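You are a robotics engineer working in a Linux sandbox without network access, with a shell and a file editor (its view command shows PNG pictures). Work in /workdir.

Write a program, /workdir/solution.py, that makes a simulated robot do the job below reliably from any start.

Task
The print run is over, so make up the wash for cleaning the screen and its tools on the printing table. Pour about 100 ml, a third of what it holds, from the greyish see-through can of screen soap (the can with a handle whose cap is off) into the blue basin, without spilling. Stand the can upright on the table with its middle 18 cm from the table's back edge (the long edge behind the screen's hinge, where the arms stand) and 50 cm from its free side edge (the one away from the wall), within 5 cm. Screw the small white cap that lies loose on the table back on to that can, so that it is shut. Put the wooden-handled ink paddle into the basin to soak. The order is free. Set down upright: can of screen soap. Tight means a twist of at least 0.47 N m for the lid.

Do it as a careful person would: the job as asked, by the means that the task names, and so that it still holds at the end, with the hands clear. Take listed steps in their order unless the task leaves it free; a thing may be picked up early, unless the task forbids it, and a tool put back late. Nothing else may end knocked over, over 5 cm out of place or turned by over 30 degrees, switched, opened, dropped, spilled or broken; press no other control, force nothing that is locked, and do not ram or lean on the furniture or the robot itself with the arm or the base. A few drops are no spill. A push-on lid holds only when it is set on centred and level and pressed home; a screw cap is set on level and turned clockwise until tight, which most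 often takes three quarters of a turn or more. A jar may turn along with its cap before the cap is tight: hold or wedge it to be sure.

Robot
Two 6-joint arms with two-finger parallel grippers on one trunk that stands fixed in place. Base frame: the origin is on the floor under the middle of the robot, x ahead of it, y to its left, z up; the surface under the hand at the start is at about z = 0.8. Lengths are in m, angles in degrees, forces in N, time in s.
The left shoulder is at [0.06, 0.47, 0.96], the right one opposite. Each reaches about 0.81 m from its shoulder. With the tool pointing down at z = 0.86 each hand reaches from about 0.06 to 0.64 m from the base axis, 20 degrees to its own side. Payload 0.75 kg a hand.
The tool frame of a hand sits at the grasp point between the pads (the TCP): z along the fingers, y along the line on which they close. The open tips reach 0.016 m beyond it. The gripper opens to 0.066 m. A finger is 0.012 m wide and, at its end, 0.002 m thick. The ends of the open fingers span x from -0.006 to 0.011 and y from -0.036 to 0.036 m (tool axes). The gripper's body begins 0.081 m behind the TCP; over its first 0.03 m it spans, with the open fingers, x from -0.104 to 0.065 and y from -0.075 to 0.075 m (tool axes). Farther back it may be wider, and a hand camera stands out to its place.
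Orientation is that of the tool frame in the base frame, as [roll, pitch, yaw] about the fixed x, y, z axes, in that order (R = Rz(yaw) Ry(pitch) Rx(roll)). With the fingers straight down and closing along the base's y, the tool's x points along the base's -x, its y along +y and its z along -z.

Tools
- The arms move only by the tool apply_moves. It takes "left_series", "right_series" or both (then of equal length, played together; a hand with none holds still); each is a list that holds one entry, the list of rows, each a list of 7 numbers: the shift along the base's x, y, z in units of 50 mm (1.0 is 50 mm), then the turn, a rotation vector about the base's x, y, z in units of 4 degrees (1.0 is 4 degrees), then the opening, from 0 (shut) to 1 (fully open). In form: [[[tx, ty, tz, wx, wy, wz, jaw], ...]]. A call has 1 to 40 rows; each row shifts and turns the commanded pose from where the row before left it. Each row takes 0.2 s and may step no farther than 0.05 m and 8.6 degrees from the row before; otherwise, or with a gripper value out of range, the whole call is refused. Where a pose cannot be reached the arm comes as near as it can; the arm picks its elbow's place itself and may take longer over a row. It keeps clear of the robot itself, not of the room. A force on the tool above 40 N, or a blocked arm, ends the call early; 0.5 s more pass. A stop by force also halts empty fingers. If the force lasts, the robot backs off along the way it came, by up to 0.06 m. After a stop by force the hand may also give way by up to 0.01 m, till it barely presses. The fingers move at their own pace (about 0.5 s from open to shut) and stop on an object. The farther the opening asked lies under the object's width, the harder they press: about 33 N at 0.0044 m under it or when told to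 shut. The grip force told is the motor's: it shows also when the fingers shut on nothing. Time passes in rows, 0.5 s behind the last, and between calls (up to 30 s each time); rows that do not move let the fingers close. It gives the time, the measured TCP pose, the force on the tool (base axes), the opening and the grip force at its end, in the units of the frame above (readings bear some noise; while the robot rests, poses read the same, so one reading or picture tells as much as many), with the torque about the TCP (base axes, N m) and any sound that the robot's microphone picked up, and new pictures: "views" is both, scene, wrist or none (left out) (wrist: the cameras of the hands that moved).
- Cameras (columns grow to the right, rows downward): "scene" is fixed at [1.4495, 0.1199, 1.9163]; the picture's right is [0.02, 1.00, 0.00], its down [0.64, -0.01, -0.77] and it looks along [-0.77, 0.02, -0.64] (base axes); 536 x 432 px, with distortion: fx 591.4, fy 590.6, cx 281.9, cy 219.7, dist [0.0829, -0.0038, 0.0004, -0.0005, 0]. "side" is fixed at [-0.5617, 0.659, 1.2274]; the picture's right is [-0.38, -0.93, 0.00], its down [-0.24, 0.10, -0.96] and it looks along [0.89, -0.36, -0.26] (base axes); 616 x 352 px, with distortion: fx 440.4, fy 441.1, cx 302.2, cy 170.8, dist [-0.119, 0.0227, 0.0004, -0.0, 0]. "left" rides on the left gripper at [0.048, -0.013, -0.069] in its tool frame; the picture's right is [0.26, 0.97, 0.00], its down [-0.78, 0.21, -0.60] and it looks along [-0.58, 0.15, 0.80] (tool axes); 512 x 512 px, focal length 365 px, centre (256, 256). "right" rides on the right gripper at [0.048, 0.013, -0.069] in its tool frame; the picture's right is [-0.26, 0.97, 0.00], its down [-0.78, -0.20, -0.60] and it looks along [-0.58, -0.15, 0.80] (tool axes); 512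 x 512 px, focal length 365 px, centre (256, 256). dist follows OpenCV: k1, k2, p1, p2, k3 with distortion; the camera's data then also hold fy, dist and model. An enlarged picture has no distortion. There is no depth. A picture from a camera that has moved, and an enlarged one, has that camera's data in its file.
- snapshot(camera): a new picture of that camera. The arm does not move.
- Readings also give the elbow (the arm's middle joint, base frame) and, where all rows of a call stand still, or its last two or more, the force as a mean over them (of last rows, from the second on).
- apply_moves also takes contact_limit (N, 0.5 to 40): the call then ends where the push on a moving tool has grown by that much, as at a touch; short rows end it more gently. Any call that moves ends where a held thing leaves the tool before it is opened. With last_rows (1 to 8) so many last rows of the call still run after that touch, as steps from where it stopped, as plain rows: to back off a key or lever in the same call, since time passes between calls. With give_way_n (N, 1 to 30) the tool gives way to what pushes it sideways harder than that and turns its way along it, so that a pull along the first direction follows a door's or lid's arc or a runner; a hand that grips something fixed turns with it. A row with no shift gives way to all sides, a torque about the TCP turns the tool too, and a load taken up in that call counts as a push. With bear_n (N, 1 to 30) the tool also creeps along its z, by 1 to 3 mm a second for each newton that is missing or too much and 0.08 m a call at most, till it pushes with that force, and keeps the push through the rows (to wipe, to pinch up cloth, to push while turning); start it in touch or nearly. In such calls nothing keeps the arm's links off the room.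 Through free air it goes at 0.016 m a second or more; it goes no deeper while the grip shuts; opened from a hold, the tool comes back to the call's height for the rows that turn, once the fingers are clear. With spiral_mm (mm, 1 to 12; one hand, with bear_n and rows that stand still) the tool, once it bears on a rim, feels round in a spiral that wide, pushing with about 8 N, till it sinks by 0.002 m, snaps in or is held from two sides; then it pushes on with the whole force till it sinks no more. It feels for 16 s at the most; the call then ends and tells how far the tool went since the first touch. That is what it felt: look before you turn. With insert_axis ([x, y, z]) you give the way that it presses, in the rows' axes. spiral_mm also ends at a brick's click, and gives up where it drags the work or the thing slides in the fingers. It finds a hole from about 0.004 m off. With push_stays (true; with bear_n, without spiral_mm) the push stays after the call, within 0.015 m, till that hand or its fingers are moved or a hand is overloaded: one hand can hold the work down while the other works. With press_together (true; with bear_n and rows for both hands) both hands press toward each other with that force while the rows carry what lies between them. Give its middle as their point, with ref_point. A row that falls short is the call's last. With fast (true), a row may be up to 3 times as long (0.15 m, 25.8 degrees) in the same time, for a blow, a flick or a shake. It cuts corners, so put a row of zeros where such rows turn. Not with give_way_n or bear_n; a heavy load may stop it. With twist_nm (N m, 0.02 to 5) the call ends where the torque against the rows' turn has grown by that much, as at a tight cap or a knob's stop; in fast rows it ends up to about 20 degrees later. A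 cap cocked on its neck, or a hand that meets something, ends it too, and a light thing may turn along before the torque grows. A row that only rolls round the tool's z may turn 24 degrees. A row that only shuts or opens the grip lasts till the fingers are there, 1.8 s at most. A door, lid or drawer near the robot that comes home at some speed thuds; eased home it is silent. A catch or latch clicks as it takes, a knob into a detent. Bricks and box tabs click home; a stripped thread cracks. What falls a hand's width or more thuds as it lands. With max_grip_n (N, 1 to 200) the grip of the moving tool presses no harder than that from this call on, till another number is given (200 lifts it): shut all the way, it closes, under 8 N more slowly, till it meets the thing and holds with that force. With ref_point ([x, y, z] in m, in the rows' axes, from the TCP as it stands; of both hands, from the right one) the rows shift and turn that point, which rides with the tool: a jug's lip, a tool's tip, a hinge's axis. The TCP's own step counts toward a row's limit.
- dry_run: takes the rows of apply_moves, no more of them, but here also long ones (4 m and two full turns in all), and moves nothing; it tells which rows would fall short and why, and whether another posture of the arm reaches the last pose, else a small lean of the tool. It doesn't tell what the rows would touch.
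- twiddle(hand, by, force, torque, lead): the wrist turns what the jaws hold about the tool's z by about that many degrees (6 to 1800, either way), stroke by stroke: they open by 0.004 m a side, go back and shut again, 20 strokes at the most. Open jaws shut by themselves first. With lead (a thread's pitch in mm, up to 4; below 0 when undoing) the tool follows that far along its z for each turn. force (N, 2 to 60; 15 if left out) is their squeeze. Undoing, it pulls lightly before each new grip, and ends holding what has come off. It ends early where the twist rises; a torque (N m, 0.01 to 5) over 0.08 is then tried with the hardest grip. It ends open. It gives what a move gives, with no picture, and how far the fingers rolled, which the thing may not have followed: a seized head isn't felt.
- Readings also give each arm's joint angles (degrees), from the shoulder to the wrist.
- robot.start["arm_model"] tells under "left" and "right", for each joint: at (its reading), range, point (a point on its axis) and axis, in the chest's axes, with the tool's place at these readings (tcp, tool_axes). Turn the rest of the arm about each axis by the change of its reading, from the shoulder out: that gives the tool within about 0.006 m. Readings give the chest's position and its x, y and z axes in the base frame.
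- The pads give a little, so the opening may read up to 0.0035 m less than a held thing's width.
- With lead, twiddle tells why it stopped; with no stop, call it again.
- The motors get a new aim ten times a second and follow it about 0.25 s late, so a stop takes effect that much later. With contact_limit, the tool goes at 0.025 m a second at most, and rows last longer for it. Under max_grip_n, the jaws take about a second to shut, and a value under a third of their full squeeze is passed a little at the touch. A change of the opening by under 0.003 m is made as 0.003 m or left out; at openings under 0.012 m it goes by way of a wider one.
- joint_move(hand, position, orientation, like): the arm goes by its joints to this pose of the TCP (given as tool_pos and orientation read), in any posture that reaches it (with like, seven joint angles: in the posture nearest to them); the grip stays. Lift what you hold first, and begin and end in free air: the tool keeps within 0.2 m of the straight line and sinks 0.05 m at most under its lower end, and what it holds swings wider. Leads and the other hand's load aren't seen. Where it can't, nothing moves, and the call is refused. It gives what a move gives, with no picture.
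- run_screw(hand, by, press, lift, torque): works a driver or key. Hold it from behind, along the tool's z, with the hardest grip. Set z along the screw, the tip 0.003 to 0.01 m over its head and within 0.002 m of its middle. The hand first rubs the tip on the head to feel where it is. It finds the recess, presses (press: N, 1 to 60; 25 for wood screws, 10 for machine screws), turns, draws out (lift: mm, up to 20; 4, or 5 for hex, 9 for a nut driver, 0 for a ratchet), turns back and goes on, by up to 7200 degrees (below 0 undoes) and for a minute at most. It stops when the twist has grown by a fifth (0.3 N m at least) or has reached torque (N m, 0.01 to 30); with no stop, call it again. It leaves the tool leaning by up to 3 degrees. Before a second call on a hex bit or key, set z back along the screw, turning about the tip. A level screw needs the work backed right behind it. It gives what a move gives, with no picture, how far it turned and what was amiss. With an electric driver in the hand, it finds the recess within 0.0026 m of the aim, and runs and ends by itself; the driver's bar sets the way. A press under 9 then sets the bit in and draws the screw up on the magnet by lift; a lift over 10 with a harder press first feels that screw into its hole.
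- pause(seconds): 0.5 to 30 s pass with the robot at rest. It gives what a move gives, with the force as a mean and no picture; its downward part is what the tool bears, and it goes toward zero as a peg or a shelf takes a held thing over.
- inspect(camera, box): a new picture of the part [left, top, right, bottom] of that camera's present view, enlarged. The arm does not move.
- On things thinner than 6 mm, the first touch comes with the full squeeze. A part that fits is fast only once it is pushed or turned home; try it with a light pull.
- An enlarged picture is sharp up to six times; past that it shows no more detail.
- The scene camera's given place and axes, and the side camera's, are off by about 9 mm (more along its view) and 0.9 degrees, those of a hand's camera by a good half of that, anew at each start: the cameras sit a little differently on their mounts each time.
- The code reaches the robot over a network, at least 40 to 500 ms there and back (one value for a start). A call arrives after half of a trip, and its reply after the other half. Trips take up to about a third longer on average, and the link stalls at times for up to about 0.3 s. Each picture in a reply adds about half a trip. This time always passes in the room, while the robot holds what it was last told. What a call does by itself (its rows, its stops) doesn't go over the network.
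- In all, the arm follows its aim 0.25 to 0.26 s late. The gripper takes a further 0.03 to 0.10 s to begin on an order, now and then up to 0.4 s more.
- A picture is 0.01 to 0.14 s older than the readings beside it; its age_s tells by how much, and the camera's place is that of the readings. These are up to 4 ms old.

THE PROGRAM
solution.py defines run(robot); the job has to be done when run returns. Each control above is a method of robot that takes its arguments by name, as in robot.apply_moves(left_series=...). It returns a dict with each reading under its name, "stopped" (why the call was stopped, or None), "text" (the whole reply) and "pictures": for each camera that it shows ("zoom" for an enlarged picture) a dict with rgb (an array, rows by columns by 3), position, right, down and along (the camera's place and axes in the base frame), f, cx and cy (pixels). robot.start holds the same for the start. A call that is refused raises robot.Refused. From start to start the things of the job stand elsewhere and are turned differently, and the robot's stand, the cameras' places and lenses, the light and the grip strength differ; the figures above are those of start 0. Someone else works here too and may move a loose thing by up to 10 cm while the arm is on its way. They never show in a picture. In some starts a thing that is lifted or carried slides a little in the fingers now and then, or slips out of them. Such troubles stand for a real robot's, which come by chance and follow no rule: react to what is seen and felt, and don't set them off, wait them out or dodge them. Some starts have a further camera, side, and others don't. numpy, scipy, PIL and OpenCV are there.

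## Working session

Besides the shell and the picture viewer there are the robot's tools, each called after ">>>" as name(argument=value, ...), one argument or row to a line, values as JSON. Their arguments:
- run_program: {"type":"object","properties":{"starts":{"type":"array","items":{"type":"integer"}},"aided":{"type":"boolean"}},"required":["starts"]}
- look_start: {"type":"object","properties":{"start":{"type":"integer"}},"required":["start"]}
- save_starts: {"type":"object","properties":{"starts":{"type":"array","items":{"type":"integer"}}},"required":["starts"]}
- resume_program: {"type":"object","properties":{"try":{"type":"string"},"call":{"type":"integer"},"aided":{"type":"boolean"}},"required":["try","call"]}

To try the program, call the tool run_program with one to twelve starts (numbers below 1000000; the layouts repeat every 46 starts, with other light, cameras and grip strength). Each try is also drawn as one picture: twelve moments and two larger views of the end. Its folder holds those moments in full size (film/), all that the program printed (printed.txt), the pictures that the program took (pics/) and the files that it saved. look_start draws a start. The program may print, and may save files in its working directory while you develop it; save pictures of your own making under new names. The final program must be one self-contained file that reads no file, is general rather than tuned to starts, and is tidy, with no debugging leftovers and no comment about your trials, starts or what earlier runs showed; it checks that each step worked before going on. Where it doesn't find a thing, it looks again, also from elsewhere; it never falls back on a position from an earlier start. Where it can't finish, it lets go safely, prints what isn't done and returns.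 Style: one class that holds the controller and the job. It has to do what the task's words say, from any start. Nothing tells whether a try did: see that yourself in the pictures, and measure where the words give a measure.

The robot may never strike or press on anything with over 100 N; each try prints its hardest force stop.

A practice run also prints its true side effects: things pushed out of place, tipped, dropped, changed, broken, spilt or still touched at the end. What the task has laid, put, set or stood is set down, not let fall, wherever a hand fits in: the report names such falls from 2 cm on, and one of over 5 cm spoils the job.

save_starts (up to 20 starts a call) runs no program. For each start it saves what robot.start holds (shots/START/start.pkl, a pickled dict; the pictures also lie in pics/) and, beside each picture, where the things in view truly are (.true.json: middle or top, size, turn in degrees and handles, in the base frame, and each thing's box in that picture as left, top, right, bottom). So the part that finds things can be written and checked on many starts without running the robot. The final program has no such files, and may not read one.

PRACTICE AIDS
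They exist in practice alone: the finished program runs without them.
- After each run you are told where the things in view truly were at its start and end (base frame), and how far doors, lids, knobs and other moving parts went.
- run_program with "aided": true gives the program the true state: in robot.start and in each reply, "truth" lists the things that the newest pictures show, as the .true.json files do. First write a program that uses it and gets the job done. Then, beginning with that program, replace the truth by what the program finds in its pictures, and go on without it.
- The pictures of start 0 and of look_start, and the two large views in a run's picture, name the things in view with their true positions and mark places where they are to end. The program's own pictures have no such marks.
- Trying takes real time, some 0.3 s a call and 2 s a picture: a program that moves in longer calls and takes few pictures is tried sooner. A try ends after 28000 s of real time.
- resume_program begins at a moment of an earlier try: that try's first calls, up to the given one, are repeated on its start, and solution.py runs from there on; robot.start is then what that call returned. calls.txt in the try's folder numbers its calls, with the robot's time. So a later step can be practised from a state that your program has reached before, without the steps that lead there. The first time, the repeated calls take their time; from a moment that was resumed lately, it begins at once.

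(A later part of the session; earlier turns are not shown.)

```bash
cd /workdir && cat src/b_2sight.py src/b_3can.py
```

```text
    # ---- finding the things ----

    def learn_colour(self, cams):
        """Take the table's colour in each camera as the measure for all other colours."""
        points = grid(0.34, 0.56, -0.3, 0.15, 0.004)
        for hand in SIDE:
            flats = [rectify(cam, cam.rgb, points) for cam in cams if cam.hand == hand]
            colours = np.vstack([flat[seen] for flat, seen in flats])
            self.table_colour[hand] = np.median(colours[colours[:, 0] > colours[:, 2]], 0)

    def tinted(self, cam):
        """Add to a picture how bright, wood-brown, olive and blue each pixel is."""
        colour = blur(cam.rgb.astype(np.float32), 0.6)
        light = np.log((colour + 8) / (self.table_colour[cam.hand] + 8)).astype(np.float32)
        red, green, blue = np.moveaxis(blur(light, 1.0), 2, 0)
        cam.shade = light.mean(2)
        cam.bright = np.clip(light[..., :2].mean(2), -0.15, 0.8)
        cam.green = green - red
        cam.wood = np.clip((0.06 - cam.green) / 0.04, -1, 1)
        cam.dull_yellow = np.minimum((green - blue + 0.09) / 0.04, (0.4 - green) / 0.1)
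        cam.olive = olive(cam, 0.037)
        cam.blue = np.clip((blue - green - 0.2) / 0.1, -1, 1)
        return cam

    def find_edges(self, cams):
        """The table's back edge and its free side edge: where the brown wood begins.

        Where that does not show plainly, the right hand looks down on their corner.
        """
        def edge(points, axis):
            profile = mosaic(cams, "wood", points)[0].mean(1 - axis)
            steps = np.convolve(profile, [1] * 20 + [-1] * 20, "valid") / 40
            return np.unique(points[..., axis])[steps.argmax() + 20], steps.max()

        for needed, slope in ((0.65, 85), (0.5, 75), (0.4, None)):
            back, back_step = edge(grid(0.12, 0.5, -0.3, 0.2, 0.002), 0)
            side, side_step = edge(grid(back + 0.02, back + 0.2, -0.75, -0.15, 0.002), 1)
            if min(back_step, side_step) > needed:
                self.back_edge, self.side_edge = back, side
                return
            corner = np.array([back + 0.08, max(side, -0.6), TABLE_Z])
            cam = slope and self.view_from("right", corner, 135, slope, 0.3, (45, 5, 0.06))
            if cam and cam.located:
                cams = cams + [cam]
        raise RuntimeError("an edge of the table is not to be seen")

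    def table_raster(self, step, height):
        x, y = self.back_edge, self.side_edge
        return grid(x - 0.04, x + 0.4, y + 0.02, y + 1.15, step, height)

    def beside_basin(self, places):
        return self.basin is None or span(places, self.basin) > BASIN_RADIUS - 0.02

    def find_basin(self, cams):
        points = self.table_raster(0.003, BASIN_HEIGHT)
        place, _, likeness = match_flat(mosaic(cams, "blue", points), points, disc(BASIN_RADIUS, 0.125, 0.175), 0.18)
        return place if likeness > 0.5 else None

    def find_paddle(self, cams, near=None):
        """The paddle's middle and the heading of its blade. Where it is expected, a part of it will do."""
        needed = 0.6 if near is None else 0.5
        if near is None:
            points = self.table_raster(0.003, 0.012)
            place, yaw, _ = match_flat(mosaic(cams, "bright", points), points, paddle_pattern, 0.125, range(0, 360, 4))
            near = SimpleNamespace(place=place, yaw=yaw)
        x, y, _ = near.place
        points = grid(x - 0.15, x + 0.15, y - 0.15, y + 0.15, 0.0012, 0.012)
        place, yaw, likeness = match_flat(mosaic(cams, "bright", points), points, paddle_pattern, 0.125,
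                                          near.yaw + np.arange(-5, 6), near.place)
        return SimpleNamespace(place=place, yaw=yaw) if likeness > needed else None

    def find_cap(self, cams, near=None):
        if near is None:
            points = self.table_raster(0.0015, CAP_HEIGHT)
        else:
            x, y, _ = near.place
            points = grid(x - 0.05, x + 0.05, y - 0.05, y + 0.05, 0.0004, CAP_HEIGHT)
        bright, seen = mosaic(cams, "bright", points)
        seen &= self.beside_basin(points)
        place, _, likeness = match_flat((bright, seen), points, disc(CAP_RADIUS, 0, 0.027), 0.028)
        return SimpleNamespace(place=place, yaw=0) if likeness > 0.7 else None

    def find_can(self, cams):
        """The place of the can's axis and the heading of its handle, from its outline in several pictures."""
        def cover(x, model):
            points = in_pose(at_height(x, 0), spin(x[:, 2]), model)
            return sum(sample(cam.olive, project(cam, points), 0) for cam in cams).mean(-1) * self.beside_basin(x)

        middle = [self.back_edge + 0.2, self.side_edge + 0.5, 0]
        x, _ = best_of(lambda x: cover(x, CAN_POINTS * [0.8, 0.8, 1]), middle, [0.2, 0.45, 0], [0.01, 0.01, 1], 1)
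        x, score = best_of(lambda x: cover(x, CAN_POINTS) + 0.6 * cover(x, HANDLE_POINTS), x, [0.015, 0.015, 180],
                           [0.003, 0.003, 7.5])
        return SimpleNamespace(place=at_height(x, 0), yaw=x[2]) if score > 1 else None

    def outline_fit(self, cam, yaws):
        """For turns of the can in its place: how many square centimetres of its outline a picture fills."""
        masks = np.zeros((len(yaws), *cam.green[::2, ::2].shape), np.uint8)
        centimetre = 0.005 * cam.f / np.linalg.norm(at_height(self.can.place, 0.12) - cam.p)
        for mask, R in zip(masks, spin(yaws)):
            body, handle = ((4 * project(cam, in_pose(self.can.place, R, part))).astype(np.int32)
                            for part in (CAN_OUTLINE, HANDLE_POINTS))
            cv2.fillConvexPoly(mask, cv2.convexHull(body), 1, shift=3)
            cv2.polylines(mask, [handle], False, 1, round(1.4 * centimetre + 0.5), shift=3)
        core = cam.green[::2, ::2][masks.all(0) & (cam.clear[::2, ::2] > 0)]
        if len(core) < 20:
            return np.zeros(len(yaws))
        return (masks * olive(cam, np.median(core) - 0.07)[::2, ::2]).sum((1, 2)) / centimetre**2

    def find_top(self, cam, reach):
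        """The middle of the can's mouth, or of its cap, near where it is thought to be; renews the can's stand."""
        rings = CAP_RINGS if "cap" in self.stowed else MOUTH_RINGS
        top = find_circle(cam, rings, at_height(self.can.place, self.can_height), reach, 0.004 if cam.located else 0.02)
        if top is not None and cam.located:
            self.can.place = at_height(top, 0)
            yaws = self.can.yaw + np.arange(-42, 43, 2)
            fit = self.outline_fit(cam, yaws)
            if (cam.p - top)[2] > 0.7 * span(cam.p, top) and fit.max() > max(fit[0], fit[-1]) + 1:
                self.can.yaw = yaws[fit.argmax()]
        return top

    def study_can(self):
        """Look down on the can, from several sides if need be, to be sure of its place and its handle's side."""
        hand = min(SIDE, key=lambda hand: span(shoulder(hand), self.can.place))
        self.make_room_for(hand)
        yaws, fits = np.arange(0, 360, 3), []
        for slope, aside in ((80, 0), (68, 70), (68, -70)):
            side = bearing(shoulder(hand) - self.can.place) + aside
            cam = self.view_from(hand, at_height(self.can.place, self.can_height), side, slope, 0.19, (70, 16, 0.08))
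            if cam and cam.located and self.find_top(cam, 0.028) is not None:
                fits.append(self.outline_fit(cam, yaws))
                fit = sum(fits)
                self.can.yaw = yaws[fit.argmax()]
                if fit.max() > fit[np.abs(wrap(yaws - self.can.yaw)) > 45].max() + 1.5:
                    break
        if not fits:
            self.can = None

    def take_stock(self, cams):
        """Find the things that are still loose on the table in a set of located pictures."""
        for name in ("basin", "can", "paddle", "cap"):
            if name not in self.stowed:
                setattr(self, name, getattr(self, "find_" + name)(cams))
        if self.can is not None:
            self.study_can()

    def look_round(self):
        """Look over the whole table anew."""
        self.take_stock([cam for hand in SIDE for cam in self.sweep(hand, self.look) if cam.located])

    def need(self, *names):
        """Make sure that things are known, looking again where they are not."""
        for _ in range(2):
            if any(getattr(self, name) is None for name in names):
                self.look_round()
        for name in names:
            if getattr(self, name) is None:
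                raise RuntimeError(f"the {name} is not to be found")

    # ---- moving the can ----

    def table_place(self, offsets):
        return np.array([self.back_edge, self.side_edge, TABLE_Z]) + offsets

    def clear_of_cap(self, places):
        return np.full(len(places), 1.0) if self.cap is None else span(places, self.cap.place)

    def clear_of_paddle(self, places):
        if self.paddle is None:
            return np.full(len(places), 1.0)
        line = self.paddle.place + np.linspace(-PADDLE_HALF, PADDLE_HALF, 9)[:, None] * heading(self.paddle.yaw)
        return span(places[:, None], line).min(1)

    def free_places(self):
        """Places on the table where the can could stand."""
        x, y = combinations(np.arange(-0.1, 0.061, 0.02), np.arange(-0.28, 0.081, 0.02))
        places = self.table_place(GOAL + np.column_stack([x, y, 0 * x]))
        return places[(span(places, self.basin) > BASIN_RADIUS + 0.08) & (self.clear_of_cap(places) > 0.09)
                      & (self.clear_of_paddle(places) > 0.085)]

    def neck_pose(self, place, toward, kind):
        lean, roll, height = NECK_GRIPS[kind].T
        return at_height(place, height + self.can_height - CAN_HEIGHT), attitude(toward, lean, roll)

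    @staticmethod
    def hover(p, R):
        """The place over a grip from which the whole hand is higher than the can."""
        lowest = in_pose(p, R, HAND_POINTS)[..., 2].min(-1)
        return p + np.multiply.outer(TABLE_Z + CAN_HEIGHT + 0.035 - lowest, UP)

    def grip_costs(self, hand, places):
        """Costs by place, turn of the can, and heading and kind of the grip as the can stands now."""
        n, toward, kind = combinations(np.arange(len(places)), TURNS, np.arange(len(NECK_GRIPS)))
        p, R = self.neck_pose(places[n], toward, kind)
        way = np.stack([p, p + (LIFT + SAG) * UP, self.hover(p, R)], 1)
        costs = self.ease(hand, way, np.stack([R] * 3, 1), [True, True, False]).reshape(len(places), len(TURNS), -1)
        handle = np.abs(wrap(self.can.yaw - TURNS))[:, None]
        beside = (handle < 62) | ((handle > 130) & (NECK_GRIPS[:, 0] <= 40))
        return by_turn(costs) + np.where(beside, 0, np.inf)

    def carry_way(self, start, toward, kind, place, swing):
        """Poses of the hand while the lifted can goes from a start to a place and turns by an angle."""
        share = np.linspace(0, 1, 13)
        spots = start[..., None, :] + share[:, None] * (place - start)[..., None, :]
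        p, R = self.neck_pose(spots, np.expand_dims(toward, -1) + share * np.expand_dims(swing, -1),
                              np.expand_dims(kind, -1).T)
        return p + LIFT * UP, R

    def carry_costs(self, hand, start, toward, kind, place, turned):
        """Costs of carrying the can from starts to places, each the better way round, and the angles of those ways."""
        swings, costs = np.array([turned % 360, turned % 360 - 360]), []
        for swing in swings:
            p, R = self.carry_way(start, toward, kind, place, swing)
            clear = span(p, self.basin).min(1) >= np.minimum(BASIN_RADIUS + 0.075, span(start, self.basin) - 0.002)
            effort = MOVE_PRICE + span(start, place) + np.abs(swing) / 1000
            strain = np.maximum(self.ease(hand, p, R), self.ease(hand, p + SAG * UP, R))
            costs.append(np.where(clear, effort + strain, np.inf))
        return np.min(costs, 0), np.choose(np.argmin(costs, 0), swings)

    def costs_before(self, cost, hand, places, grip):
        """From the costs of the can's stands: their costs if the hand may first move the can once."""
        ends = (cost[..., None, None] + grip).reshape(cost.size, -1)
        totals = grip.reshape(cost.size, -1) + ends.min(0)
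        stand = np.flatnonzero(totals.min(1) + MOVE_PRICE < cost.ravel())
        before = cost.copy()
        if len(stand):
            way = totals[stand].argmin(1)
            (n, k), (m, turned) = (np.unravel_index(index, cost.shape) for index in (stand, ends.argmin(0)[way]))
            j, kind = np.unravel_index(way, grip.shape[2:])
            carry, _ = self.carry_costs(hand, places[n], TURNS[j] + TURNS[k], kind, places[m], TURNS[turned] - TURNS[k])
            before[n, k] = np.minimum(cost[n, k], totals[stand, way] + carry)
        return before

    def plan_move(self, wanted):
        """The next move toward a wanted stand of the can: hand, heading and kind of grip, place, turn.

        wanted gives the costs by place and turn. None if no move is worth its price.
        """
        places = np.vstack([self.can.place, self.free_places()])
        grips = {hand: self.grip_costs(hand, places) for hand in SIDE}
        cost = wanted(places, grips) + np.zeros(len(TURNS))
        best, least = (cost[0, 0], None), cost.min()
        for moves in (1, 2, 3, 4):
            if best[0] < least + moves * (MOVE_PRICE + 1):
                break
            if moves > 1:
                cost = np.min([self.costs_before(cost, hand, places, grips[hand]) for hand in SIDE], 0)
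            for hand, grip in grips.items():
                total = cost[..., None, None] + grip + grip[0, 0]
                order = np.argsort(total, None)[:min(1500, (total < best[0]).sum())]
                if len(order):
                    n, k, j, kind = np.unravel_index(order, total.shape)
                    carry, swing = self.carry_costs(hand, self.can.place, TURNS[j], kind, places[n], TURNS[k])
                    m = (total.flat[order] + carry).argmin()
                    if total.flat[order[m]] + carry[m] < best[0]:
                        best = total.flat[order[m]] + carry[m], (hand, TURNS[j[m]], kind[m], places[n[m]], swing[m])
        if not np.isfinite(best[0]):
            raise RuntimeError("there is no way to move the can to where it is needed")
        return best[1]

    def take_can(self, hand, toward, kind):
        """Grip the can by its neck. False if it is no longer where it was seen, or the grip fails."""
        p, R = self.neck_pose(self.can.place, toward, kind)
        below = p - at_height(self.can.place, self.can_height)
        self.travel(hand, (self.hover(p, R), R), rest=2)
        for rise, reach in ((0.035, 0.022), (0.0, 0.012), (0.0, 0.006)):
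            top = self.find_top(self.look(hand), reach)
            if top is not None:
                self.reach(hand, (top + below + rise * UP, R), tries=1 if rise else 4)
            elif reach > 0.01:
                break
        else:
            self.held = SimpleNamespace(top=-R.T @ below, axes=self.where(hand)[1].T, sag=self.sag(hand))
            if self.seize(hand, WIDTH["cap" if "cap" in self.stowed else "neck"]):
                return True
        self.failed[hand].append((p, R))
        self.let_go(hand)
        return False

    def slide(self, hand):
        """How far the can has sunk in the fingers; infinite where its mouth is not to be seen there."""
        cam = self.tinted(self.picture(hand))
        cam.clear[:] = 1
        top = find_circle(cam, MOUTH_RINGS, self.held.top, 0.012, 0.016, self.held.axes)
        return np.inf if top is None else (self.held.top - top) @ self.held.axes[:, 2]

    def lift_can(self, hand, height):
        """Raise the can by a height. False if it has left the fingers."""
        self.rise(hand, self.where(hand)[0][2] + height)
        return self.holds(hand)

    def carry(self, hand, poses):
        """Take the can through poses, the aim above them by as much as the arm sags. False if that fails."""
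        stops, sag = 0, None
        while poses and stops < 3 and self.holds(hand):
            sag = sag if stops else self.sag(hand)
            if self.follow(hand, [(p + sag * UP, R) for p, R in poses[:4]], step=0.02, step_turn=5.0):
                poses = poses[4:]
            elif self.holds(hand):
                stops += 1
                self.loaded_bend = min(self.loaded_bend + 3, LOADED_BEND + 15)
                self.shift(hand, sag * UP, step=0.02)
        return not poses and self.holds(hand)

    def set_can_down(self, hand, pose):
        """Lower the can until the table has taken its weight, and let go. A hand that has lost it only rises."""
        self.look(hand)
        aim_p, aim_R = self.as_true(hand, self.aim[hand])
        x, y, _ = aim_p + pose[0] - self.where(hand)[0]
        if self.holds(hand):
            self.follow(hand, [(np.array([x, y, aim_p[2]]), aim_R)], step=0.015)
        if self.holds(hand):
            self.follow(hand, [(np.array([x, y, pose[0][2] + self.held.sag - 0.003]), pose[1])], step=0.008, rest=2)
        self.can.place, self.can_fell = at_height(self.where(hand)[0], 0), not self.holds(hand)
        if self.can_fell:
            self.rise(hand, self.hover(*self.where(hand))[2])
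        self.let_go(hand)

    def can_stands(self, hand):
        return self.find_top(self.look(hand), 0.022) is not None

    def arrange(self, wanted):
        """Move the can, in as many steps as it takes, until it stands as wanted."""
        for _ in range(10):
            self.need("can", "basin")
            move = self.plan_move(wanted)
            if move is None:
                return
            hand, toward, kind, place, swing = move
            self.make_room_for(hand)
            moved = self.take_can(hand, toward, kind)
            if moved:
                way = list(zip(*self.carry_way(self.can.place, toward, kind, place, swing)))
                if self.lift_can(hand, LIFT) and self.carry(hand, way[1:]):
                    self.can.yaw += swing
                else:
                    moved = False
                p, R = way[-1] if moved else self.where(hand)
                self.set_can_down(hand, (self.neck_pose(p, 0, kind)[0], R))
            if not (moved and self.can_stands(hand)):
                self.look_round()
        raise RuntimeError("the can did not get to where it is needed")
```

```bash
cd /workdir && cat src/b_4pour.py src/b_5pick.py
```

```text
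    # ---- pouring ----

    def pour_pose(self, toward, side, tilt):
        """The hand over the basin, the can tipped sideways by a tilt, its lowest corner clear of the rim."""
        angle = np.radians(tilt)
        height = np.maximum(0.225, 0.15 + 0.155 * np.cos(angle) + 0.05 * np.sin(angle))
        place = self.basin - 0.02 * np.expand_dims(side, -1) * heading(toward + 90)
        lean, roll, _ = NECK_GRIPS[-1]
        tipped = turn(-np.expand_dims(side * tilt, -1) * heading(toward))
        return at_height(place, height), tipped @ attitude(toward, lean, roll)

    def plan_tilt(self):
        """The heading of the left hand over the basin, and the side to which it tips the can."""
        toward, side = combinations(np.arange(-105, -29, 7.5), (-1, 1))
        p, R = self.pour_pose(toward[:, None], side[:, None], np.arange(0, 111, 10))
        costs = self.ease("left", p + SAG * UP, R) + 0.1 * (side > 0) + np.abs(toward + 70) / 500
        if not np.isfinite(costs.min()):
            raise RuntimeError("the left arm cannot tip the can over the basin")
        return toward[costs.argmin()], side[costs.argmin()]

    def pour_way(self, start, grip):
        """Poses of the hand from a stand of the can to over the basin, rising as it comes near."""
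        toward, side = self.plan_tilt()
        end = self.pour_pose(toward, side, 0)[0]
        p, R = self.carry_way(start, grip, -1, end, wrap(toward - grip))
        return at_height(p, np.interp(span(p, self.basin), [0.27, 0.45], [end[2] - TABLE_Z, 0.2])), R

    def pour_costs(self, places, grips):
        """Costs by place, turn of the can and heading of the grip with which the left hand would pour."""
        n, grip = combinations(np.arange(len(places)), TURNS)
        p, R = self.pour_way(places[n], grip)
        return grips["left"][..., -1] + by_turn(self.ease("left", p + SAG * UP, R).reshape(len(places), -1))

    def roomy(self, places):
        """A cost for standing the can near the cap or the paddle."""
        return -3 * np.minimum([self.clear_of_cap(places), self.clear_of_paddle(places)], 0.16).sum(0)[:, None]

    def plan_pour(self):
        """Bring the can to where it can be taken for pouring; gives the heading of that grip."""
        self.arrange(lambda places, grips: self.pour_costs(places, grips).min(2) + self.roomy(places))
        places = self.can.place[None]
        return TURNS[self.pour_costs(places, {"left": self.grip_costs("left", places)})[0, 0].argmin()]

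    def pool_radius(self, cam):
        """The radius of the round pool on the basin's floor."""
        x, y, _ = self.basin
        points = grid(x - 0.12, x + 0.12, y - 0.12, y + 0.12, 0.0012, 0.005)
        blue, seen = rectify(cam, cam.blue, points)
        at_rim = on_plane(cam, project(cam, points), BASIN_HEIGHT)
        seen &= span(at_rim, self.basin) < BASIN_RADIUS - 0.016
        points, wet = points[seen], -blue[seen]

        def gains(middle):
            return np.bincount((span(points, middle) / 0.0005).astype(int), wet, 240)[:240].cumsum()

        middle, _ = best_of(lambda middles: np.array([gains(middle).max() for middle in middles]),
                            self.basin[:2], [0.016] * 2, [0.008] * 2, 4)
        return 0.0005 * gains(middle).argmax()

    def tilt(self, hand):
        """How far the held can is tipped."""
        return np.degrees(np.arccos((self.where(hand)[1] @ self.held.axes)[2, 2]))

    def gauge(self, cam):
        """Wait for the stream to end and reckon how much has been poured.

        The pool's size tells too little where fresh soap spreads inside it, so each degree of tilt counts as well.
        """
        def radius_now():
            return self.pool_radius(self.close_up(cam, at_height(self.basin, 0.02), BASIN_RADIUS))

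        if self.flow_tilt is None and radius_now() < 0.012:
            return
        self.call("pause", seconds=4.5)
        tilt = self.tilt("left")
        due = TILT_VOLUME * max(0, tilt - (self.flow_tilt or tilt))
        self.poured = max(POOL_VOLUME * radius_now() ** 2, self.poured + due)
        self.flow_tilt = max(tilt, self.flow_tilt or 0)

    def dose(self, cam):
        """Tip the can bit by bit until enough is poured or the grip gives, and raise it again."""
        toward, side = self.plan_tilt()
        if not self.carry("left", [self.pour_pose(toward, side, tilt) for tilt in range(0, 71, 10)]):
            return
        lag = self.as_true("left", self.aim["left"])[0] - self.where("left")[0]
        tilt, width = 76, self.width("left")
        while self.poured < DOSE - 5 and tilt < 112:
            p, R = self.pour_pose(toward, side, tilt)
            if not self.follow("left", [(p + lag, R)], step_turn=2) or self.width("left") < width - 0.002:
                break
            self.gauge(cam)
            tilt += min(2, (DOSE - self.poured) / TILT_VOLUME)
        back = [self.pour_pose(toward, side, angle) for angle in range(80, -1, -10)]
        self.follow("left", [(p + lag, R) for p, R in back], step=0.02, step_turn=5)

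    def basin_view(self):
        """A picture of the basin by the right hand, in which the basin is found anew."""
        for side, slope in ((-115, 52), (-100, 49), (-125, 46)):
            cam = self.view_from("right", self.basin, side, slope, 0.5, (25, 6, 0.2))
            place = self.find_basin([cam]) if cam and cam.located else None
            if place is not None:
                if span(place, self.basin) > 0.024:
                    self.basin = place
                return cam
        return None

    def pour(self):
        for _ in range(6):
            grip = self.plan_pour()
            self.make_room_for("left")
            if not self.take_can("left", grip, -1):
                self.look_round()
                continue
            home, way = self.where("left"), list(zip(*self.pour_way(self.can.place, grip)))
            seat = self.slide("left")
            try:
                if self.lift_can("left", way[0][0][2] - home[0][2]) and self.carry("left", way[1:]):
                    cam = self.basin_view()
                    if cam and self.slide("left") < min(seat, 0.002) + 0.005:
                        self.dose(cam)
            finally:
                self.park("right")
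                nearest = np.argmin([span(p, self.where("left")[0]) for p, _ in way])
                self.carry("left", way[nearest::-1] + [(home[0] + LIFT * UP, home[1])])
                self.set_can_down("left", home)
            if not self.can_stands("left"):
                self.look_round()
            if self.poured >= DOSE - 10:
                return
        raise RuntimeError(f"only about {self.poured:.0f} ml are poured")

    # ---- the flat things: cap and paddle ----

    @staticmethod
    def pinch_pose(place, R):
        """The hand that pinches a flat thing whose underside is at a place, its fingertips just higher than that."""
        lowest = ((TIP_CORNERS - PINCH) @ np.swapaxes(R, -1, -2))[..., 2].min(-1)
        return place + np.multiply.outer(0.002 - lowest, UP) - R @ PINCH, R

    def pinch_spot(self, name):
        thing = getattr(self, name)
        return thing.place + (name == "paddle") * PADDLE_PINCH * heading(thing.yaw)

    def pinches(self, name, most_lean):
        """The tool axes with which a flat thing can be pinched, and their costs."""
        ways = self.paddle.yaw + np.array([0, 180]) if name == "paddle" else TURNS
        toward, lean, roll = combinations(ways, np.arange(0, most_lean + 1, 7.5), (0, 180))
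        R = attitude(toward, lean, roll)
        tips = in_pose(*self.pinch_pose(self.pinch_spot(name), R), FINGER_POINTS[::3]).reshape(-1, 3)
        clear = self.clear_of_cap(tips) if name == "paddle" else self.clear_of_paddle(tips)
        return R, lean / 100 + 2.0 * (clear.reshape(-1, 2).min(1) < 0.028)

    def pinch_costs(self, hand, p, R):
        return self.ease(hand, np.stack([p - APPROACH * R[..., 2], p, p + 0.1 * UP], -2), np.stack([R] * 3, -3), False)

    def choose_pinch(self, p, R, costs, keep_clear=None):
        """The index of the cheapest pinch (its poses on the second axis); the can is moved if it hinders them all."""
        usable = np.flatnonzero(np.isfinite(costs))
        if not len(usable):
            raise RuntimeError("a thing lies out of reach")
        swept = np.vstack([HAND_POINTS, BODY_POINTS - APPROACH * UP])
        points = in_pose(p[usable], R[usable], swept).reshape(len(usable), -1, 3)
        low = points[..., 2] < TABLE_Z + CAN_HEIGHT + 0.03

        def costs_with(places):
            gap = np.where(low, span(points, places[:, None, None]), 1).min(-1)
            if keep_clear is not None:
                gap = np.minimum(gap, span(keep_clear.reshape(-1, 3), places[:, None]).min(-1, keepdims=True))
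            return np.where(gap > 0.095, costs[usable] + 0.006 / np.clip(gap - 0.07, 0.025, 0.06), np.inf)

        self.arrange(lambda places, _: costs_with(places).min(1)[:, None])
        return usable[costs_with(self.can.place[None]).argmin()]

    def tint_at(self, name, cam):
        """How far a picture's hue is from the table's where a flat thing is to be pinched; shadows leave that alone."""
        ring = at_height(self.pinch_spot(name), 0.013) + 0.007 * heading(TURNS)
        return abs(np.median(sample(cam.green, project(cam, ring), 0)))

    def pinch(self, name, hand, R):
        """Come down on a flat thing and take it. False if it is no longer where it was seen, or the grip fails."""
        planned = getattr(self, name)
        pose = self.pinch_pose(self.pinch_spot(name), R)
        self.make_room_for(hand)
        self.travel(hand, (pose[0] - APPROACH * R[:, 2], R), rest=2)
        for back, tries in ((0.055, 1), (0.015, 4)):
            cam = self.look(hand)
            found = getattr(self, "find_" + name)([cam], planned)
            if found is None or span(found.place, planned.place) > 0.025:
                break
            setattr(self, name, found)
            pose = self.pinch_pose(self.pinch_spot(name), spin(found.yaw - planned.yaw) @ R)
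            self.reach(hand, (pose[0] - back * pose[1][:, 2], pose[1]), tries=tries)
        else:
            if self.tint_at(name, self.look(hand)) > self.tint_at(name, cam) - 0.055:
                self.touch_down(hand, pose)
                p, R = self.where(hand)
                self.pinched = SimpleNamespace(place=R.T @ (found.place - p), axes=R.T @ spin(found.yaw))
                if self.seize(hand, WIDTH[name]):
                    return True
        self.failed[hand].append(pose)
        self.let_go(hand)
        return False

    def hand_for(self, place, axes):
        """The pose of the hand that has the pinched thing at a place and in given axes."""
        R = axes @ self.pinched.axes.T
        return place - R @ self.pinched.place, R

    def lay(self, name, hand, place, yaw):
        """Lay the pinched thing on the table."""
        for rise, tries in ((0.02, 2), (0.004, 3), (-0.001, 1)):
            self.bring(hand, self.hand_for(place + rise * UP, spin(yaw)), tries=tries)
            if rise > 0.01:
                self.look(hand)
        self.let_go(hand, WIDTH[name] + 0.02)
        found = getattr(self, "find_" + name)([self.look(hand)], SimpleNamespace(place=place, yaw=yaw))
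        setattr(self, name, found)

    def shift_flat(self, name, place, swing=0):
        """Have the right hand lay a flat thing elsewhere, carrying it low unless the can cannot make way."""
        thing, (R, costs) = getattr(self, name), self.pinches(name, 45)
        share = np.linspace(0, 1, 5)
        places = thing.place + share[:, None] * (place - thing.place)
        spots = places + spin(share * swing) @ (self.pinch_spot(name) - thing.place)
        p, R = self.pinch_pose(spots, spin(share * swing) @ R[:, None])
        costs = costs + self.pinch_costs("right", p, R).max(1) + self.ease("right", p, R, False)
        half = (name == "paddle") * PADDLE_HALF
        ends = in_pose(places, spin(thing.yaw + share * swing), np.outer([-1, 1], [half, 0, 0]))
        try:
            k, height = self.choose_pinch(p, R, costs, ends), 0.045
        except RuntimeError:
            k, height = self.choose_pinch(p[:, ::4], R[:, ::4], costs, ends[::4]), CAN_HEIGHT + 0.04
        if not self.pinch(name, "right", R[k, 0]):
            return self.look_round()
        yaws = getattr(self, name).yaw + share * swing
        self.follow("right", [self.hand_for(spot + height * UP, spin(yaw)) for spot, yaw in zip(places, yaws)])
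        if self.holds("right"):
            return self.lay(name, "right", place, yaws[-1])
        self.let_go("right")
        return self.look_round()

    def basin_room(self, points):
        """The least distance of points (on the last axis) from the basin's wall and rim."""
        radius, height = span(points, self.basin), points[..., 2] - TABLE_Z
        wall = np.interp(height, [0, BASIN_HEIGHT], [BASIN_FLOOR, BASIN_RADIUS - 0.005])
        return np.maximum(height - BASIN_HEIGHT, wall - radius).min(-1)

    def paddle_way(self, yaw):
        """Places and axes of the paddle from over where it lies, to over the basin and down to its floor."""
        share = np.minimum(np.arange(9) / 6, 1)
        places = self.paddle.place + share[:, None] * (self.basin - self.paddle.place)
        heights = np.array([0.16, 0.2, 0.21, 0.21, 0.21, 0.21, 0.21, 0.1, 0.01])
        return at_height(places, heights), spin(self.paddle.yaw + share * wrap(yaw - self.paddle.yaw))

    def soaking_plans(self):
        """The pinches with which the left hand could take the paddle, their costs, and its heading in the basin."""
        R, costs = self.pinches("paddle", 37.5)
        p, R = self.pinch_pose(self.pinch_spot("paddle"), R)
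        onward = []
        for yaw in TURNS:
            places, axes = self.paddle_way(yaw)
            swing = axes @ spin(-self.paddle.yaw)
            way = places + np.einsum("wij,gj->gwi", swing, p - self.paddle.place), swing @ R[:, None]
            room = self.basin_room(in_pose(way[0][:, -1], way[1][:, -1], HAND_POINTS))
            free = self.way_costs("left", way[0] + 0.015 * UP, way[1], False)
            onward.append(np.where(room > 0.02, free + 0.004 / np.clip(room, 0.02, 0.05), np.inf))
        return p, R, costs + self.pinch_costs("left", p, R) + np.min(onward, 0), TURNS[np.argmin(onward, 0)]

    def sink_paddle(self, yaw):
        """Lay the pinched paddle on the basin's floor. True if it is then seen there."""
        def hand_way():
            return [self.hand_for(*pose) for pose in zip(*self.paddle_way(yaw))]

        self.rise("left", self.where("left")[0][2] + 0.08)
        over = self.holds("left") and self.follow("left", hand_way()[:-2], rest=2) and self.basin_view()
        self.park("right")
        self.look("left")
        if not (over and self.holds("left")):
            self.put_back("left")
            return False
        *_, high, low, floor = hand_way()
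        self.bring("left", high, within=0.01, tries=1)
        self.bring("left", low, tries=2)
        self.bring("left", (floor[0] + 0.025 * UP, floor[1]), tries=3)
        self.bring("left", floor, within=0.004, tries=2)
        self.let_go("left", 0.045)
        cam = self.view_from("left", self.basin, bearing(shoulder("left") - self.basin), 80, 0.33, (90, 10, 0.06))
        self.paddle = cam and self.find_paddle([cam], SimpleNamespace(place=self.basin, yaw=yaw))
        return self.paddle is not None

    def soak_paddle(self):
        """Put the paddle into the basin; where it lies badly for the left hand, the right one first passes it over."""
        passed = False
        for _ in range(7):
            self.need("paddle", "basin", "can")
            if span(self.paddle.place, self.basin) < BASIN_FLOOR - 0.02:
                self.paddle = None
                self.stowed.add("paddle")
                return
            p, R, costs, yaws = self.soaking_plans()
            if np.isinf(costs.min()) or (costs.min() > 2.5 and not passed):
                passed = True
                place = np.array([self.back_edge + 0.07, min(0.03, self.basin[1] - 0.27), TABLE_Z])
                self.shift_flat("paddle", place, wrap(2 * (105 - self.paddle.yaw)) / 2)
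                continue
            ends = self.paddle.place + np.outer([-1, 1], PADDLE_HALF * heading(self.paddle.yaw))
            k = self.choose_pinch(p[:, None], R[:, None], costs, ends)
            if not (self.pinch("paddle", "left", R[k]) and self.sink_paddle(yaws[k])):
                self.look_round()
        raise RuntimeError("the paddle did not get into the basin")
```

```bash
cd /workdir && cat src/b_6cap.py src/b_7job.py src/z_run.py dev.py e16.py; cat post.sh; cat q58.py q59.py off.py
```

```text
    # ---- capping ----

    @staticmethod
    def handle_way(place, yaw):
        """Poses of the left hand on its way to the can's handle: high, before it, and on it (on the last axis)."""
        R = attitude(yaw + 180, 75, 180)
        p = at_height(place + 0.055 * heading(yaw), 0.136)
        before = p - 0.05 * R[..., 2]
        return np.stack([before + 0.12 * UP, before + 0.04 * UP, p], -2), np.stack([R] * 3, -3)

    def screw_costs(self, places):
        """Costs by place of the can and heading of the right hand that stands upright over it."""
        n, toward = combinations(np.arange(len(places)), TURNS)
        p, R = self.pinch_pose(at_height(places[n], CAP_SEAT - CAP_HEIGHT), attitude(toward))
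        costs = self.ease("right", np.stack([p, p + 0.06 * UP], 1), np.stack([R, R], 1))
        return costs.reshape(len(places), -1)

    def capping_costs(self, places, _):
        """Costs by place and turn of the can for holding it with the left hand and capping it with the right."""
        n, swing = combinations(np.arange(len(places)), TURNS)
        costs = self.ease("left", *self.handle_way(places[n], self.can.yaw + swing), False).reshape(len(places), -1)
        return costs + np.where(self.clear_of_cap(places) > 0.16, self.screw_costs(places).min(1), np.inf)[:, None]

    def hold_handle(self):
        """Pinch the can's handle with the left hand, so that the can cannot turn."""
        def pose(stage):
            return [part[stage] for part in self.handle_way(self.can.place, self.can.yaw)]

        self.make_room_for("left")
        self.travel("left", pose(0), rest=2)
        self.look("left")
        for stage in (0, 1):
            self.reach("left", pose(stage), within=0.004, tries=2)
            if self.find_top(self.look("left"), 0.022) is None:
                break
        else:
            self.reach("left", pose(2), tries=4)
            if self.seize("left", WIDTH["handle"]):
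                return True
        self.failed["left"].append(pose(2))
        self.release_handle()
        return False

    def release_handle(self):
        self.grip("left", OPENING)
        self.shift("left", 0.015 * UP - 0.05 * self.where("left")[1][:, 2], step=0.015)
        self.rise("left", self.hover(*self.where("left"))[2])

    def press_cap(self, **search):
        """Bear down lightly on the held cap, so that it rests on the thread."""
        self.play("right", [], rest=14, bear_n=4, insert_axis=[0, 0, -1], **search)
        self.aim["right"] = self.reading("right")

    def seat_cap(self):
        """Set the pinched cap level on the can's neck. True if it has sunk over it."""
        away = np.abs(wrap(TURNS - self.can.yaw - 180))
        R = attitude(TURNS[(self.screw_costs(self.can.place[None])[0] + away / 200).argmin()])
        axes = spin(bearing(R[:, 0]) - bearing(self.pinched.axes[0]))
        beside = self.hand_for(at_height(self.can.place - 0.021 * R[:, 0], CAN_HEIGHT + 0.045), axes)
        self.rise("right", beside[0][2])
        if not self.holds("right"):
            return False
        self.travel("right", beside, rest=2)
        self.reach("right", beside, within=0.003, tries=2)
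        cam, rise = self.look("right"), CAP_HEIGHT * self.pinched.axes[:, 2]
        top = find_held_cap(placed(cam, *self.mount["right"]), self.pinched.place + rise)
        mouth = self.find_top(cam, 0.022)
        if top is None or mouth is None:
            return False
        self.pinched.place = top - rise
        for height, within in ((0.008, 0.002), (0.004, 0.001)):
            self.reach("right", self.hand_for(at_height(mouth, CAN_HEIGHT + height), axes), within)
            self.look("right")
        for search in ({}, {"spiral_mm": 5}):
            self.press_cap(**search)
            self.look("right")
            p, R = self.where("right")
            if (p + R @ top)[2] < TABLE_Z + CAP_SEAT + 0.005:
                return self.holds("right")
        return False

    def roll(self, by, step, rise=0.0, **options):
        """Roll the right hand about the cap's axis, clockwise from above. True if nothing ended it early."""
        (p, R), middle = self.aim["right"], self.pinched.place * [1, 1, 0]
        aims = [(p + R @ (middle - spin(share * by) @ middle) + share * rise * UP, R @ spin(share * by))
                for share in np.linspace(0, 1, int(abs(by) / step) + 2)[1:]]
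        return self.play("right", aims, **options)

    def regrip_cap(self, seat, stroke):
        """Free the wrist for a stroke: if need be let go, roll back and take the cap again. False if that fails."""
        if self.joints("right")[5] + stroke < ROLL_END:
            return True
        self.jaw["right"] = 1.0
        self.shift("right", 0.003 * UP, rest=2)
        self.shift("right", 0.027 * UP)
        self.roll(-ROLL_END - self.joints("right")[5], 8, rest=1)
        R = self.where("right")[1]
        self.reach("right", self.hand_for(seat, spin(bearing((R @ self.pinched.axes)[:, 0]))))
        if abs(self.grip("right", 0) - WIDTH["cap"]) > 0.004:
            return False
        self.press_cap()
        return True

    def tighten(self):
        """Turn the snug cap on in small steps; gives the greatest twist that the wrist felt."""
        most = 0
        for _ in range(6):
            self.roll(7, 2)
            most = max(most, -np.dot(self.state["right_ft_torque"], self.reading("right")[1][:, 2]))
            if most > FIRM_TWIST:
                break
        return most

    def screw_cap(self):
        """Turn the seated cap down stroke by stroke; gives the greatest twist. A cap that never binds is backed off."""
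        p, R = self.where("right")
        seat, twist = p + R @ self.pinched.place - 0.001 * UP, 0
        for _ in range(6):
            if twist > TIGHT_TWIST or not self.regrip_cap(seat, 15):
                break
            by = ROLL_END - self.joints("right")[5]
            snug = not self.roll(by, 6, -THREAD_PITCH * by / 360, twist_nm=SNUG_TWIST)
            if snug and self.regrip_cap(seat, 45):
                twist = max(twist, self.tighten())
        if twist < SNUG_TWIST and self.holds("right"):
            self.roll(-ROLL_END - self.joints("right")[5], 6, THREAD_PITCH)
        return twist

    def cap_can(self):
        for _ in range(6):
            self.need("cap", "can", "basin")
            spot = np.array([self.back_edge + 0.12, max(self.side_edge + 0.08, -0.38), TABLE_Z])
            if span(self.cap.place, spot) > 0.04:
                swing = bearing(spot - shoulder("right")) - bearing(self.cap.place - shoulder("right"))
                self.shift_flat("cap", spot, swing)
                continue
            self.arrange(self.capping_costs)
            R, costs = self.pinches("cap", 0)
            p, R = self.pinch_pose(self.cap.place, R)
            k = self.choose_pinch(p[:, None], R[:, None], costs + self.pinch_costs("right", p, R))
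            if not self.hold_handle():
                self.look_round()
                continue
            twist = self.screw_cap() if self.pinch("cap", "right", R[k]) and self.seat_cap() else 0
            if twist > SNUG_TWIST:
                self.let_go("right")
                self.rise("right", TABLE_Z + CAP_SEAT + 0.09)
            elif self.jaw["right"] == 0:
                self.put_back("right")
            self.release_handle()
            if twist > SNUG_TWIST:
                self.cap, self.can_height = None, CAP_SEAT - 0.002
                self.stowed.add("cap")
                if not self.can_stands("right"):
                    self.look_round()
                if twist < TIGHT_TWIST:
                    raise RuntimeError("the cap is on, but does not get tight")
                return
            self.look_round()
        raise RuntimeError("the cap did not get on the can")

    # ---- the whole job ----

    def stand_can(self):
        def costs(places, _):
            miss = span(places[:, None] + 0.007 * heading(self.can.yaw + TURNS), self.table_place(GOAL))
            miss[0, 0] += np.inf if self.can_fell else -0.008
            return np.where(miss < 0.028, 600 * miss**2, np.inf)

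        self.arrange(costs)

    def attempt(self, step):
        """Run a step. If it cannot be finished, put back what the hands hold and give the reason."""
        try:
            step()
            return None
        except Exception as trouble:
            reason = str(trouble)
        for hand in ("right", "left"):
            if self.jaw[hand] < 1:
                with suppress(RuntimeError):
                    self.put_back(hand)
        return reason

    def do(self):
        """Survey the table and do the steps; what fails is tried once more after a look round."""
        steps = {"pour the soap": self.pour, "soak the paddle": self.soak_paddle,
                 "screw the cap on": self.cap_can, "stand the can in its place": self.stand_can}
        unseen = self.attempt(self.survey) and self.attempt(self.survey)
        for name, step in steps.items():
            reason = unseen or self.attempt(step)
            if reason and not (unseen or self.attempt(self.look_round) or self.attempt(step)):
                reason = None
            print(f"Not done: {name}, because {reason}." if reason else f"Done: {name}.")
        for hand in SIDE:
            with suppress(RuntimeError):
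                self.park(hand)


def run(robot):
    WashJob(robot).do()
import pickle, time as _time, traceback
np.set_printoptions(precision=4,suppress=True,linewidth=200)
class Dev(WashJob):
    def __init__(s,robot):
        LAST['s']=s; s.log=[]; s.notes=[]; s.T={}; s.t0=_time.time()
        for t in robot.start.get('truth',[]): s.keep(t)
        super().__init__(robot)
    def call(s,name,**a):
        r=super().call(name,**a); s.log.append((name,a,{k:v for k,v in r.items() if k!='pictures'})); s.flush()
        for t in r.get('truth',[]): s.keep(t)
        extra=[l for l in r['text'].split('\n') if not l.startswith(('left_','right_','chest','time_s','left joints','right joints','stops so far'))]
        if name not in('snapshot','inspect') and (extra or r['stopped']): s.note('  !',name,r['stopped'],extra)
        return r
    def note(s,*a):
        s.notes.append('[%d %.0f] '%(len(s.log),s.state['time_s'])+' '.join(str(np.round(x,4)) if isinstance(x,(np.ndarray,float)) else str(x) for x in a))
    def look(s,hand):
        c=super().look(hand); pass
        s.cams.append((len(s.log),SimpleNamespace(**{k:v for k,v in vars(c).items() if k in('p','R','f','c','hand','reading','width','located','matches')},png=cv2.imencode('.jpg',c.rgb,[1,97])[1])))
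        s.note('look',hand,LAST['matches'] if c.located else 0,np.round(s.error[hand][0]*1e3,1),np.round(turn_of(s.error[hand][1]),1)); return c
    cams=[]
    def keep(s,t):
        k=t['name'].split()[-1]
        if k!='lid' or (t['name']=='lid' and t['centre'][0]<.72 and t['centre'][1]<.3): s.T[k]=t
    def flush(s):
        if len(s.log)%20==0:
            import resource
            open('notes.txt','w').write('\n'.join(s.notes)+'\n'); open('mem.txt','w').write('%d MB %.0f cpu %d calls %.0f real\n'%(resource.getrusage(0).ru_maxrss/1024,_time.process_time(),len(s.log),_time.time()-s.t0))
    def st(s,h,tag=''):
        S=s.state; s.note(tag,h,'p',s.where(h)[0],'lag',np.round((s.reading(h)[0]-s.aim[h][0])*1e3,1),np.round(turn_of(s.reading(h)[1]@s.aim[h][1].T),1),'F',S[h+'_ft_force'],'T',S[h+'_ft_torque'],'w',S[h+'_gripper_width'],S[h+'_finger_force'],'q',np.round(s.joints(h)).astype(int))
    def tr(s,n):
        t=s.T[n]; s.note('TRUE',n,t['centre'],t.get('yaw'),t.get('tilt'),{k:v for k,v in t.items() if k not in('name','centre','size','yaw','tilt','box')})
    def true_can(s):
        t=s.T['soap']; return at_height(np.array(t['centre'])-0.0145*heading(t['yaw']),0),t['yaw']
    def zoom(s,cam,P,half):
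        pic=s.robot.start['pictures'].get(cam) or s.pics0[cam]; c=camera(pic); u,v=project(c,np.array(P)); H,W=c.rgb.shape[:2]
        hw=min(half*c.f/np.linalg.norm(P-c.p),W/2-1); hh=hw*H/W; u=np.clip(u,hw,W-hw); v=np.clip(v,hh,H-hh)
        return s.call('inspect',camera=cam,box=[int(u-hw),int(v-hh),int(u+hw),int(v+hh)])
    def truths(s):
        if not s.T: return
        mm=lambda a,b: None if a is None else np.round((a-b)[:2]*1e3).astype(int)
        ax,yaw=s.true_can(); p=s.paddle
        s.note('ERR basin',mm(s.basin,s.T['basin']['centre']),'can',s.can and (mm(s.can.place,ax),round(wrap(s.can.yaw-yaw))),'at',ax,yaw,'tilt',s.T['soap']['tilt'],'pad',p and (mm(p.place,s.T['paddle']['centre']),round(wrap(p.yaw-s.T['paddle']['yaw']))),'cap',s.cap and mm(s.cap.place,s.T['lid']['centre']) if 'lid' in s.T else s.cap)
    def plan_move(s,*a):
        m=super().plan_move(*a); s.note('MOVE',m); return m
    def find_top(s,cam,reach):
        t=super().find_top(cam,reach); s.note('top',t,round(LAST['best'],2),'yaw',s.can.yaw,9,s.T and s.T['soap']['yaw']); return t
    def take_can(s,h,*a):
        r=super().take_can(h,*a); s.st(h,'TAKE %s'%r); return r
    def let_go(s,h,*a):
        s.st(h,'letgo'); super().let_go(h,*a)
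    def look_round(s):
        s.note('LOOKROUND'); super().look_round(); s.truths()
    def dump(s):
        def thin(c):
            if c is not None:
                for k in('shade','bright','wood','olive','blue','green','dull_yellow'): vars(c).pop(k,None)
        for c in [c for k,c in s.cams]+getattr(s,'views',[])+[c for z in getattr(s,'zs',[]) for c in z[3:]]: thin(c)
        for n,a,r in s.log: r.pop('pictures',None)
        s.state.pop('pictures',None)
        open('notes.txt','w').write('\n'.join(s.notes)+'\n')
        pickle.dump(dict(log=s.log,cams=s.cams,start=s.robot.start,vars={k:v for k,v in vars(s).items() if k not in('robot','log','notes','cams','attempt')}),open('log.pkl','wb'))
def run(robot):
    s=Dev(robot)
    try: experiment(s)
    except Exception: s.note(traceback.format_exc()); print(traceback.format_exc()[-700:])
    s.dump()
def aid(s):
    s.basin=at_height(np.array(s.T['basin']['centre']),0); k=s.T['table']['top']; s.back_edge=k[0]-0.125; s.side_edge=k[1]-0.6
    p,y=s.true_can(); s.can=SimpleNamespace(place=p,yaw=y)
def _save(s,tag):
    v={k:v for k,v in vars(s).items() if k not in('robot','log','notes','cams','views','zs','state','attempt')}
    pickle.dump(v,open('ck_%s.pkl'%tag,'wb')); s.note('CHECKPOINT',tag,len(s.log))
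def _restore(s,run,tag):
    vars(s).update(pickle.load(open('/workdir/runs/%s/ck_%s.pkl'%(run,tag),'rb')))
Dev.save=_save; Dev.restore=_restore
def _rel(s,tag):
    if s.T:
        ax,yaw=s.true_can(); l=s.T['lid']; s.note('REL',tag,'lid-axis',np.round((np.array(l['centre'])-ax)*1e3,1),'tilt',l['tilt'],'can yaw',yaw,s.T['soap']['tilt'],ax,'rel',wrap(l['yaw']-yaw))
    s.st('right'); s.st('left')
Dev.rel=_rel

LAST=dict(best=0,flat=0,matches=0)
def _wrapf(name,key,pick):
    f=globals()[name]
    def g(*a,**k):
        r=f(*a,**k); LAST[key]=pick(r); return r
    globals()[name]=g
_wrapf('best_of','best',lambda r:float(r[1])); _wrapf('match_flat','flat',lambda r:float(r[2])); _wrapf('match_features','matches',lambda r:len(r[0]))
def _after(name,fn):
    f=getattr(WashJob,name)
    def g(s,*a,**k):
        r=f(s,*a,**k); fn(s,r,*a); return r
    setattr(Dev,name,g)
_after('slide',lambda s,r,h:s.note('slide',r,round(LAST['best'],2),s.width(h)))
_after('find_paddle',lambda s,r,*a:s.note('sight paddle',r,LAST['flat'],len(a)))
_after('find_cap',lambda s,r,*a:s.note('sight cap',r,LAST['flat'],len(a)))
_after('find_basin',lambda s,r,*a:s.note('basin',r,LAST['flat'],s.T and s.T['basin']['centre']))
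_after('find_can',lambda s,r,*a:s.note('can',r,LAST['best']))
_after('gauge',lambda s,r,*a:s.note('pool',round(s.tilt('left'),1),s.T and s.T['soap']['tilt'],round(s.poured),s.width('left')))
_after('hold_handle',lambda s,r:s.rel('handle %s'%r))
_after('seat_cap',lambda s,r:(s.rel('seated %s'%r),s.save('seated')))
_after('screw_cap',lambda s,r:s.rel('screwed %s'%r))
_after('tighten',lambda s,r:s.note('twist',r))
_after('pinch',lambda s,r,n,h,R:s.st(h,'PINCH %s %s'%(n,r)))
_after('sink_paddle',lambda s,r,y:s.note('SUNK',r))
_after('soaking_plans',lambda s,r:s.note('paddle cost',r[2].min()))
_held=find_held_cap
def find_held_cap(cam,guess):
    r=_held(cam,guess); LAST['s'].note('inhand',r,guess,LAST['best']); return r
_after('tint_at',lambda s,r,*a:s.note('tint',float(r)))
_after('find_edges',lambda s,r,*a:s.note('edges',s.back_edge,s.side_edge))
def experiment(s):
    def attempt(step):
        s.note('STEP',step.__name__); s.save(step.__name__)
        def traced():
            try:
                step()
            except Exception: s.note('FAILED',traceback.format_exc()); raise
        r=WashJob.attempt(s,traced)
        if s.map is not None and s.side_edge is not None: s.truths()
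        return r
    import io,contextlib
    s.attempt=attempt; o=io.StringIO()
    with contextlib.redirect_stdout(o): s.do()
    print(round(s.poured),'ml',o.getvalue().count('Done'),[l for l in o.getvalue().split('\n') if l.startswith('Not')])
#!/bin/bash
date; R=$(cd runs; ls -d $1_*)
./sm.sh $R | sed -E 's/[0-9]+ STEP [a-z_]+;//g; s/stopped in row [0-9]+ //g; s/: the held thing left the tool/slip/g' | tr '\n' ' ' | sed 's/== /\n/g' | awk 'NF>1'; echo
python3 q48.py $R | awk 'NF>2'; python3 q56.py $R
for r in $R; do echo -n "$(grep -h '\] twist' runs/$r/notes.txt | sed 's/.*twist//' | tr '\n' ' ');"; done
from off import *
import re
from multiprocessing import Pool
def one(run):
    s,L,T=load('runs/'+run); txt=open('runs/'+run+'/notes.txt').read(); out=[]
    N={int(m[1]):(m[2],int(m[3]),np.array(m[4].split(),float)/1e3,turn(np.array(m[5].split(),float))) for m in re.finditer(r'\[(\d+) \d+\] look (\w+) (\d+) \[(.*?)\] \[(.*?)\]',txt)}
    s.error=dict(pickle.load(open('runs/'+run+'/ck_pour.pkl','rb'))['error']); basin=pickle.load(open('runs/'+run+'/ck_pour.pkl','rb'))['basin']
    for k,c in L['cams']:
        if k not in N: continue
        h,n,e,R=N[k]
        if n<70 and k>23:
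            cam=s.in_room(placed(c,*s.mount[h])); f=table_features(cam); i,j=match_features(f,s.map)
            out.append(dict(run=run,k=k,h=h,n=n,nf=len(f.words),cam=SimpleNamespace(p=cam.p,R=cam.R,f=cam.f,c=cam.c),px=f.pixels[i],pl=s.map.places[j],basin=basin,prior=s.error[h],mount=s.mount[h],reading=c.reading,
              nxt=[(kk,N[kk],dict(L['cams'])[kk].reading) for kk in sorted(N) if kk>k and N[kk][0]==h and N[kk][1]>=70][:1]))
        s.error[h]=e,R
    return out
if __name__=='__main__':
    runs=[r[5:] for r in sorted(glob.glob('runs/03[3-5]_*')+glob.glob('runs/041_*'))]
    with Pool(3) as P: res=sum(P.map(one,runs,1),[])
    pickle.dump(res,open('weak.pkl','wb')); print(len(res))
from off import *
res=pickle.load(open('weak.pkl','rb')); spread=np.array([0.008]*3+[2.5]*3)
def fit(r,keep):
    px,pl,cam=r['px'][keep],r['pl'][keep],r['cam']
    def misses(x): return np.r_[(project(nudged(cam,x),pl)-px).ravel(),x/spread]
    f=least_squares(misses,least_squares(misses,np.zeros(6),x_scale=spread).x,x_scale=spread,loss='soft_l1')
    c=nudged(cam,f.x); R=c.R@r['mount'][1].T; e=c.p-R@r['mount'][0]-r['reading'][0]
    cov=np.linalg.inv(f.jac.T@f.jac)
    return f,e,np.sqrt(np.trace(cov[:3,:3]))
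few=0
for r in res:
    n=len(r['px'])
    if n<20: few+=1; continue
    on=span(on_plane(r['cam'],r['px'],BASIN_HEIGHT),r['basin'])<BASIN_RADIUS+0.01
    f,e,sig=fit(r,np.ones(n,bool)); nx=r['nxt'][0] if r['nxt'] else None
    near=nx and np.linalg.norm(nx[2][0]-r['reading'][0])<0.15 and np.linalg.norm(turn_of(nx[2][1]@r['reading'][1].T))<10
    d=np.linalg.norm(e-nx[1][2])*1e3 if near else -1
    dev=np.abs(f.x/spread).max()
    if r['n']==0 or dev>2.2 or d>8 or on.mean()>.3: print(r['run'][-10:],r['k'],r['h'][0],'n',r['n'],n,'basin',on.sum(),'med %.2f dev %.1f sig %.1f'%(np.median(np.abs(f.fun)),dev,sig*1e3),np.round(e*1e3),'vs next %.0f'%d)
print(few,len(res))
import pickle,sys,numpy as np,time,glob
from cur import *
from mont import mont
def load(run):
    L=pickle.load(open(run+'/log.pkl','rb'))
    s=WashJob.__new__(WashJob); s.table_colour={}; s.scores={}; vars(s).update(L['vars'])
    T={}
    for k,c in L['cams']:
        if hasattr(c,'png'):
            c.rgb=cv2.imdecode(c.png,1); own=WashJob.masked(placed(c,*s.mount[c.hand])); c.clear=own.clear
    for r in [L['start']]+[r for n,a,r in L['log'][:21]]:
        for x in r.get('truth',[]): T.setdefault(x['name'].split()[-1],x)
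    return s,L,T
```

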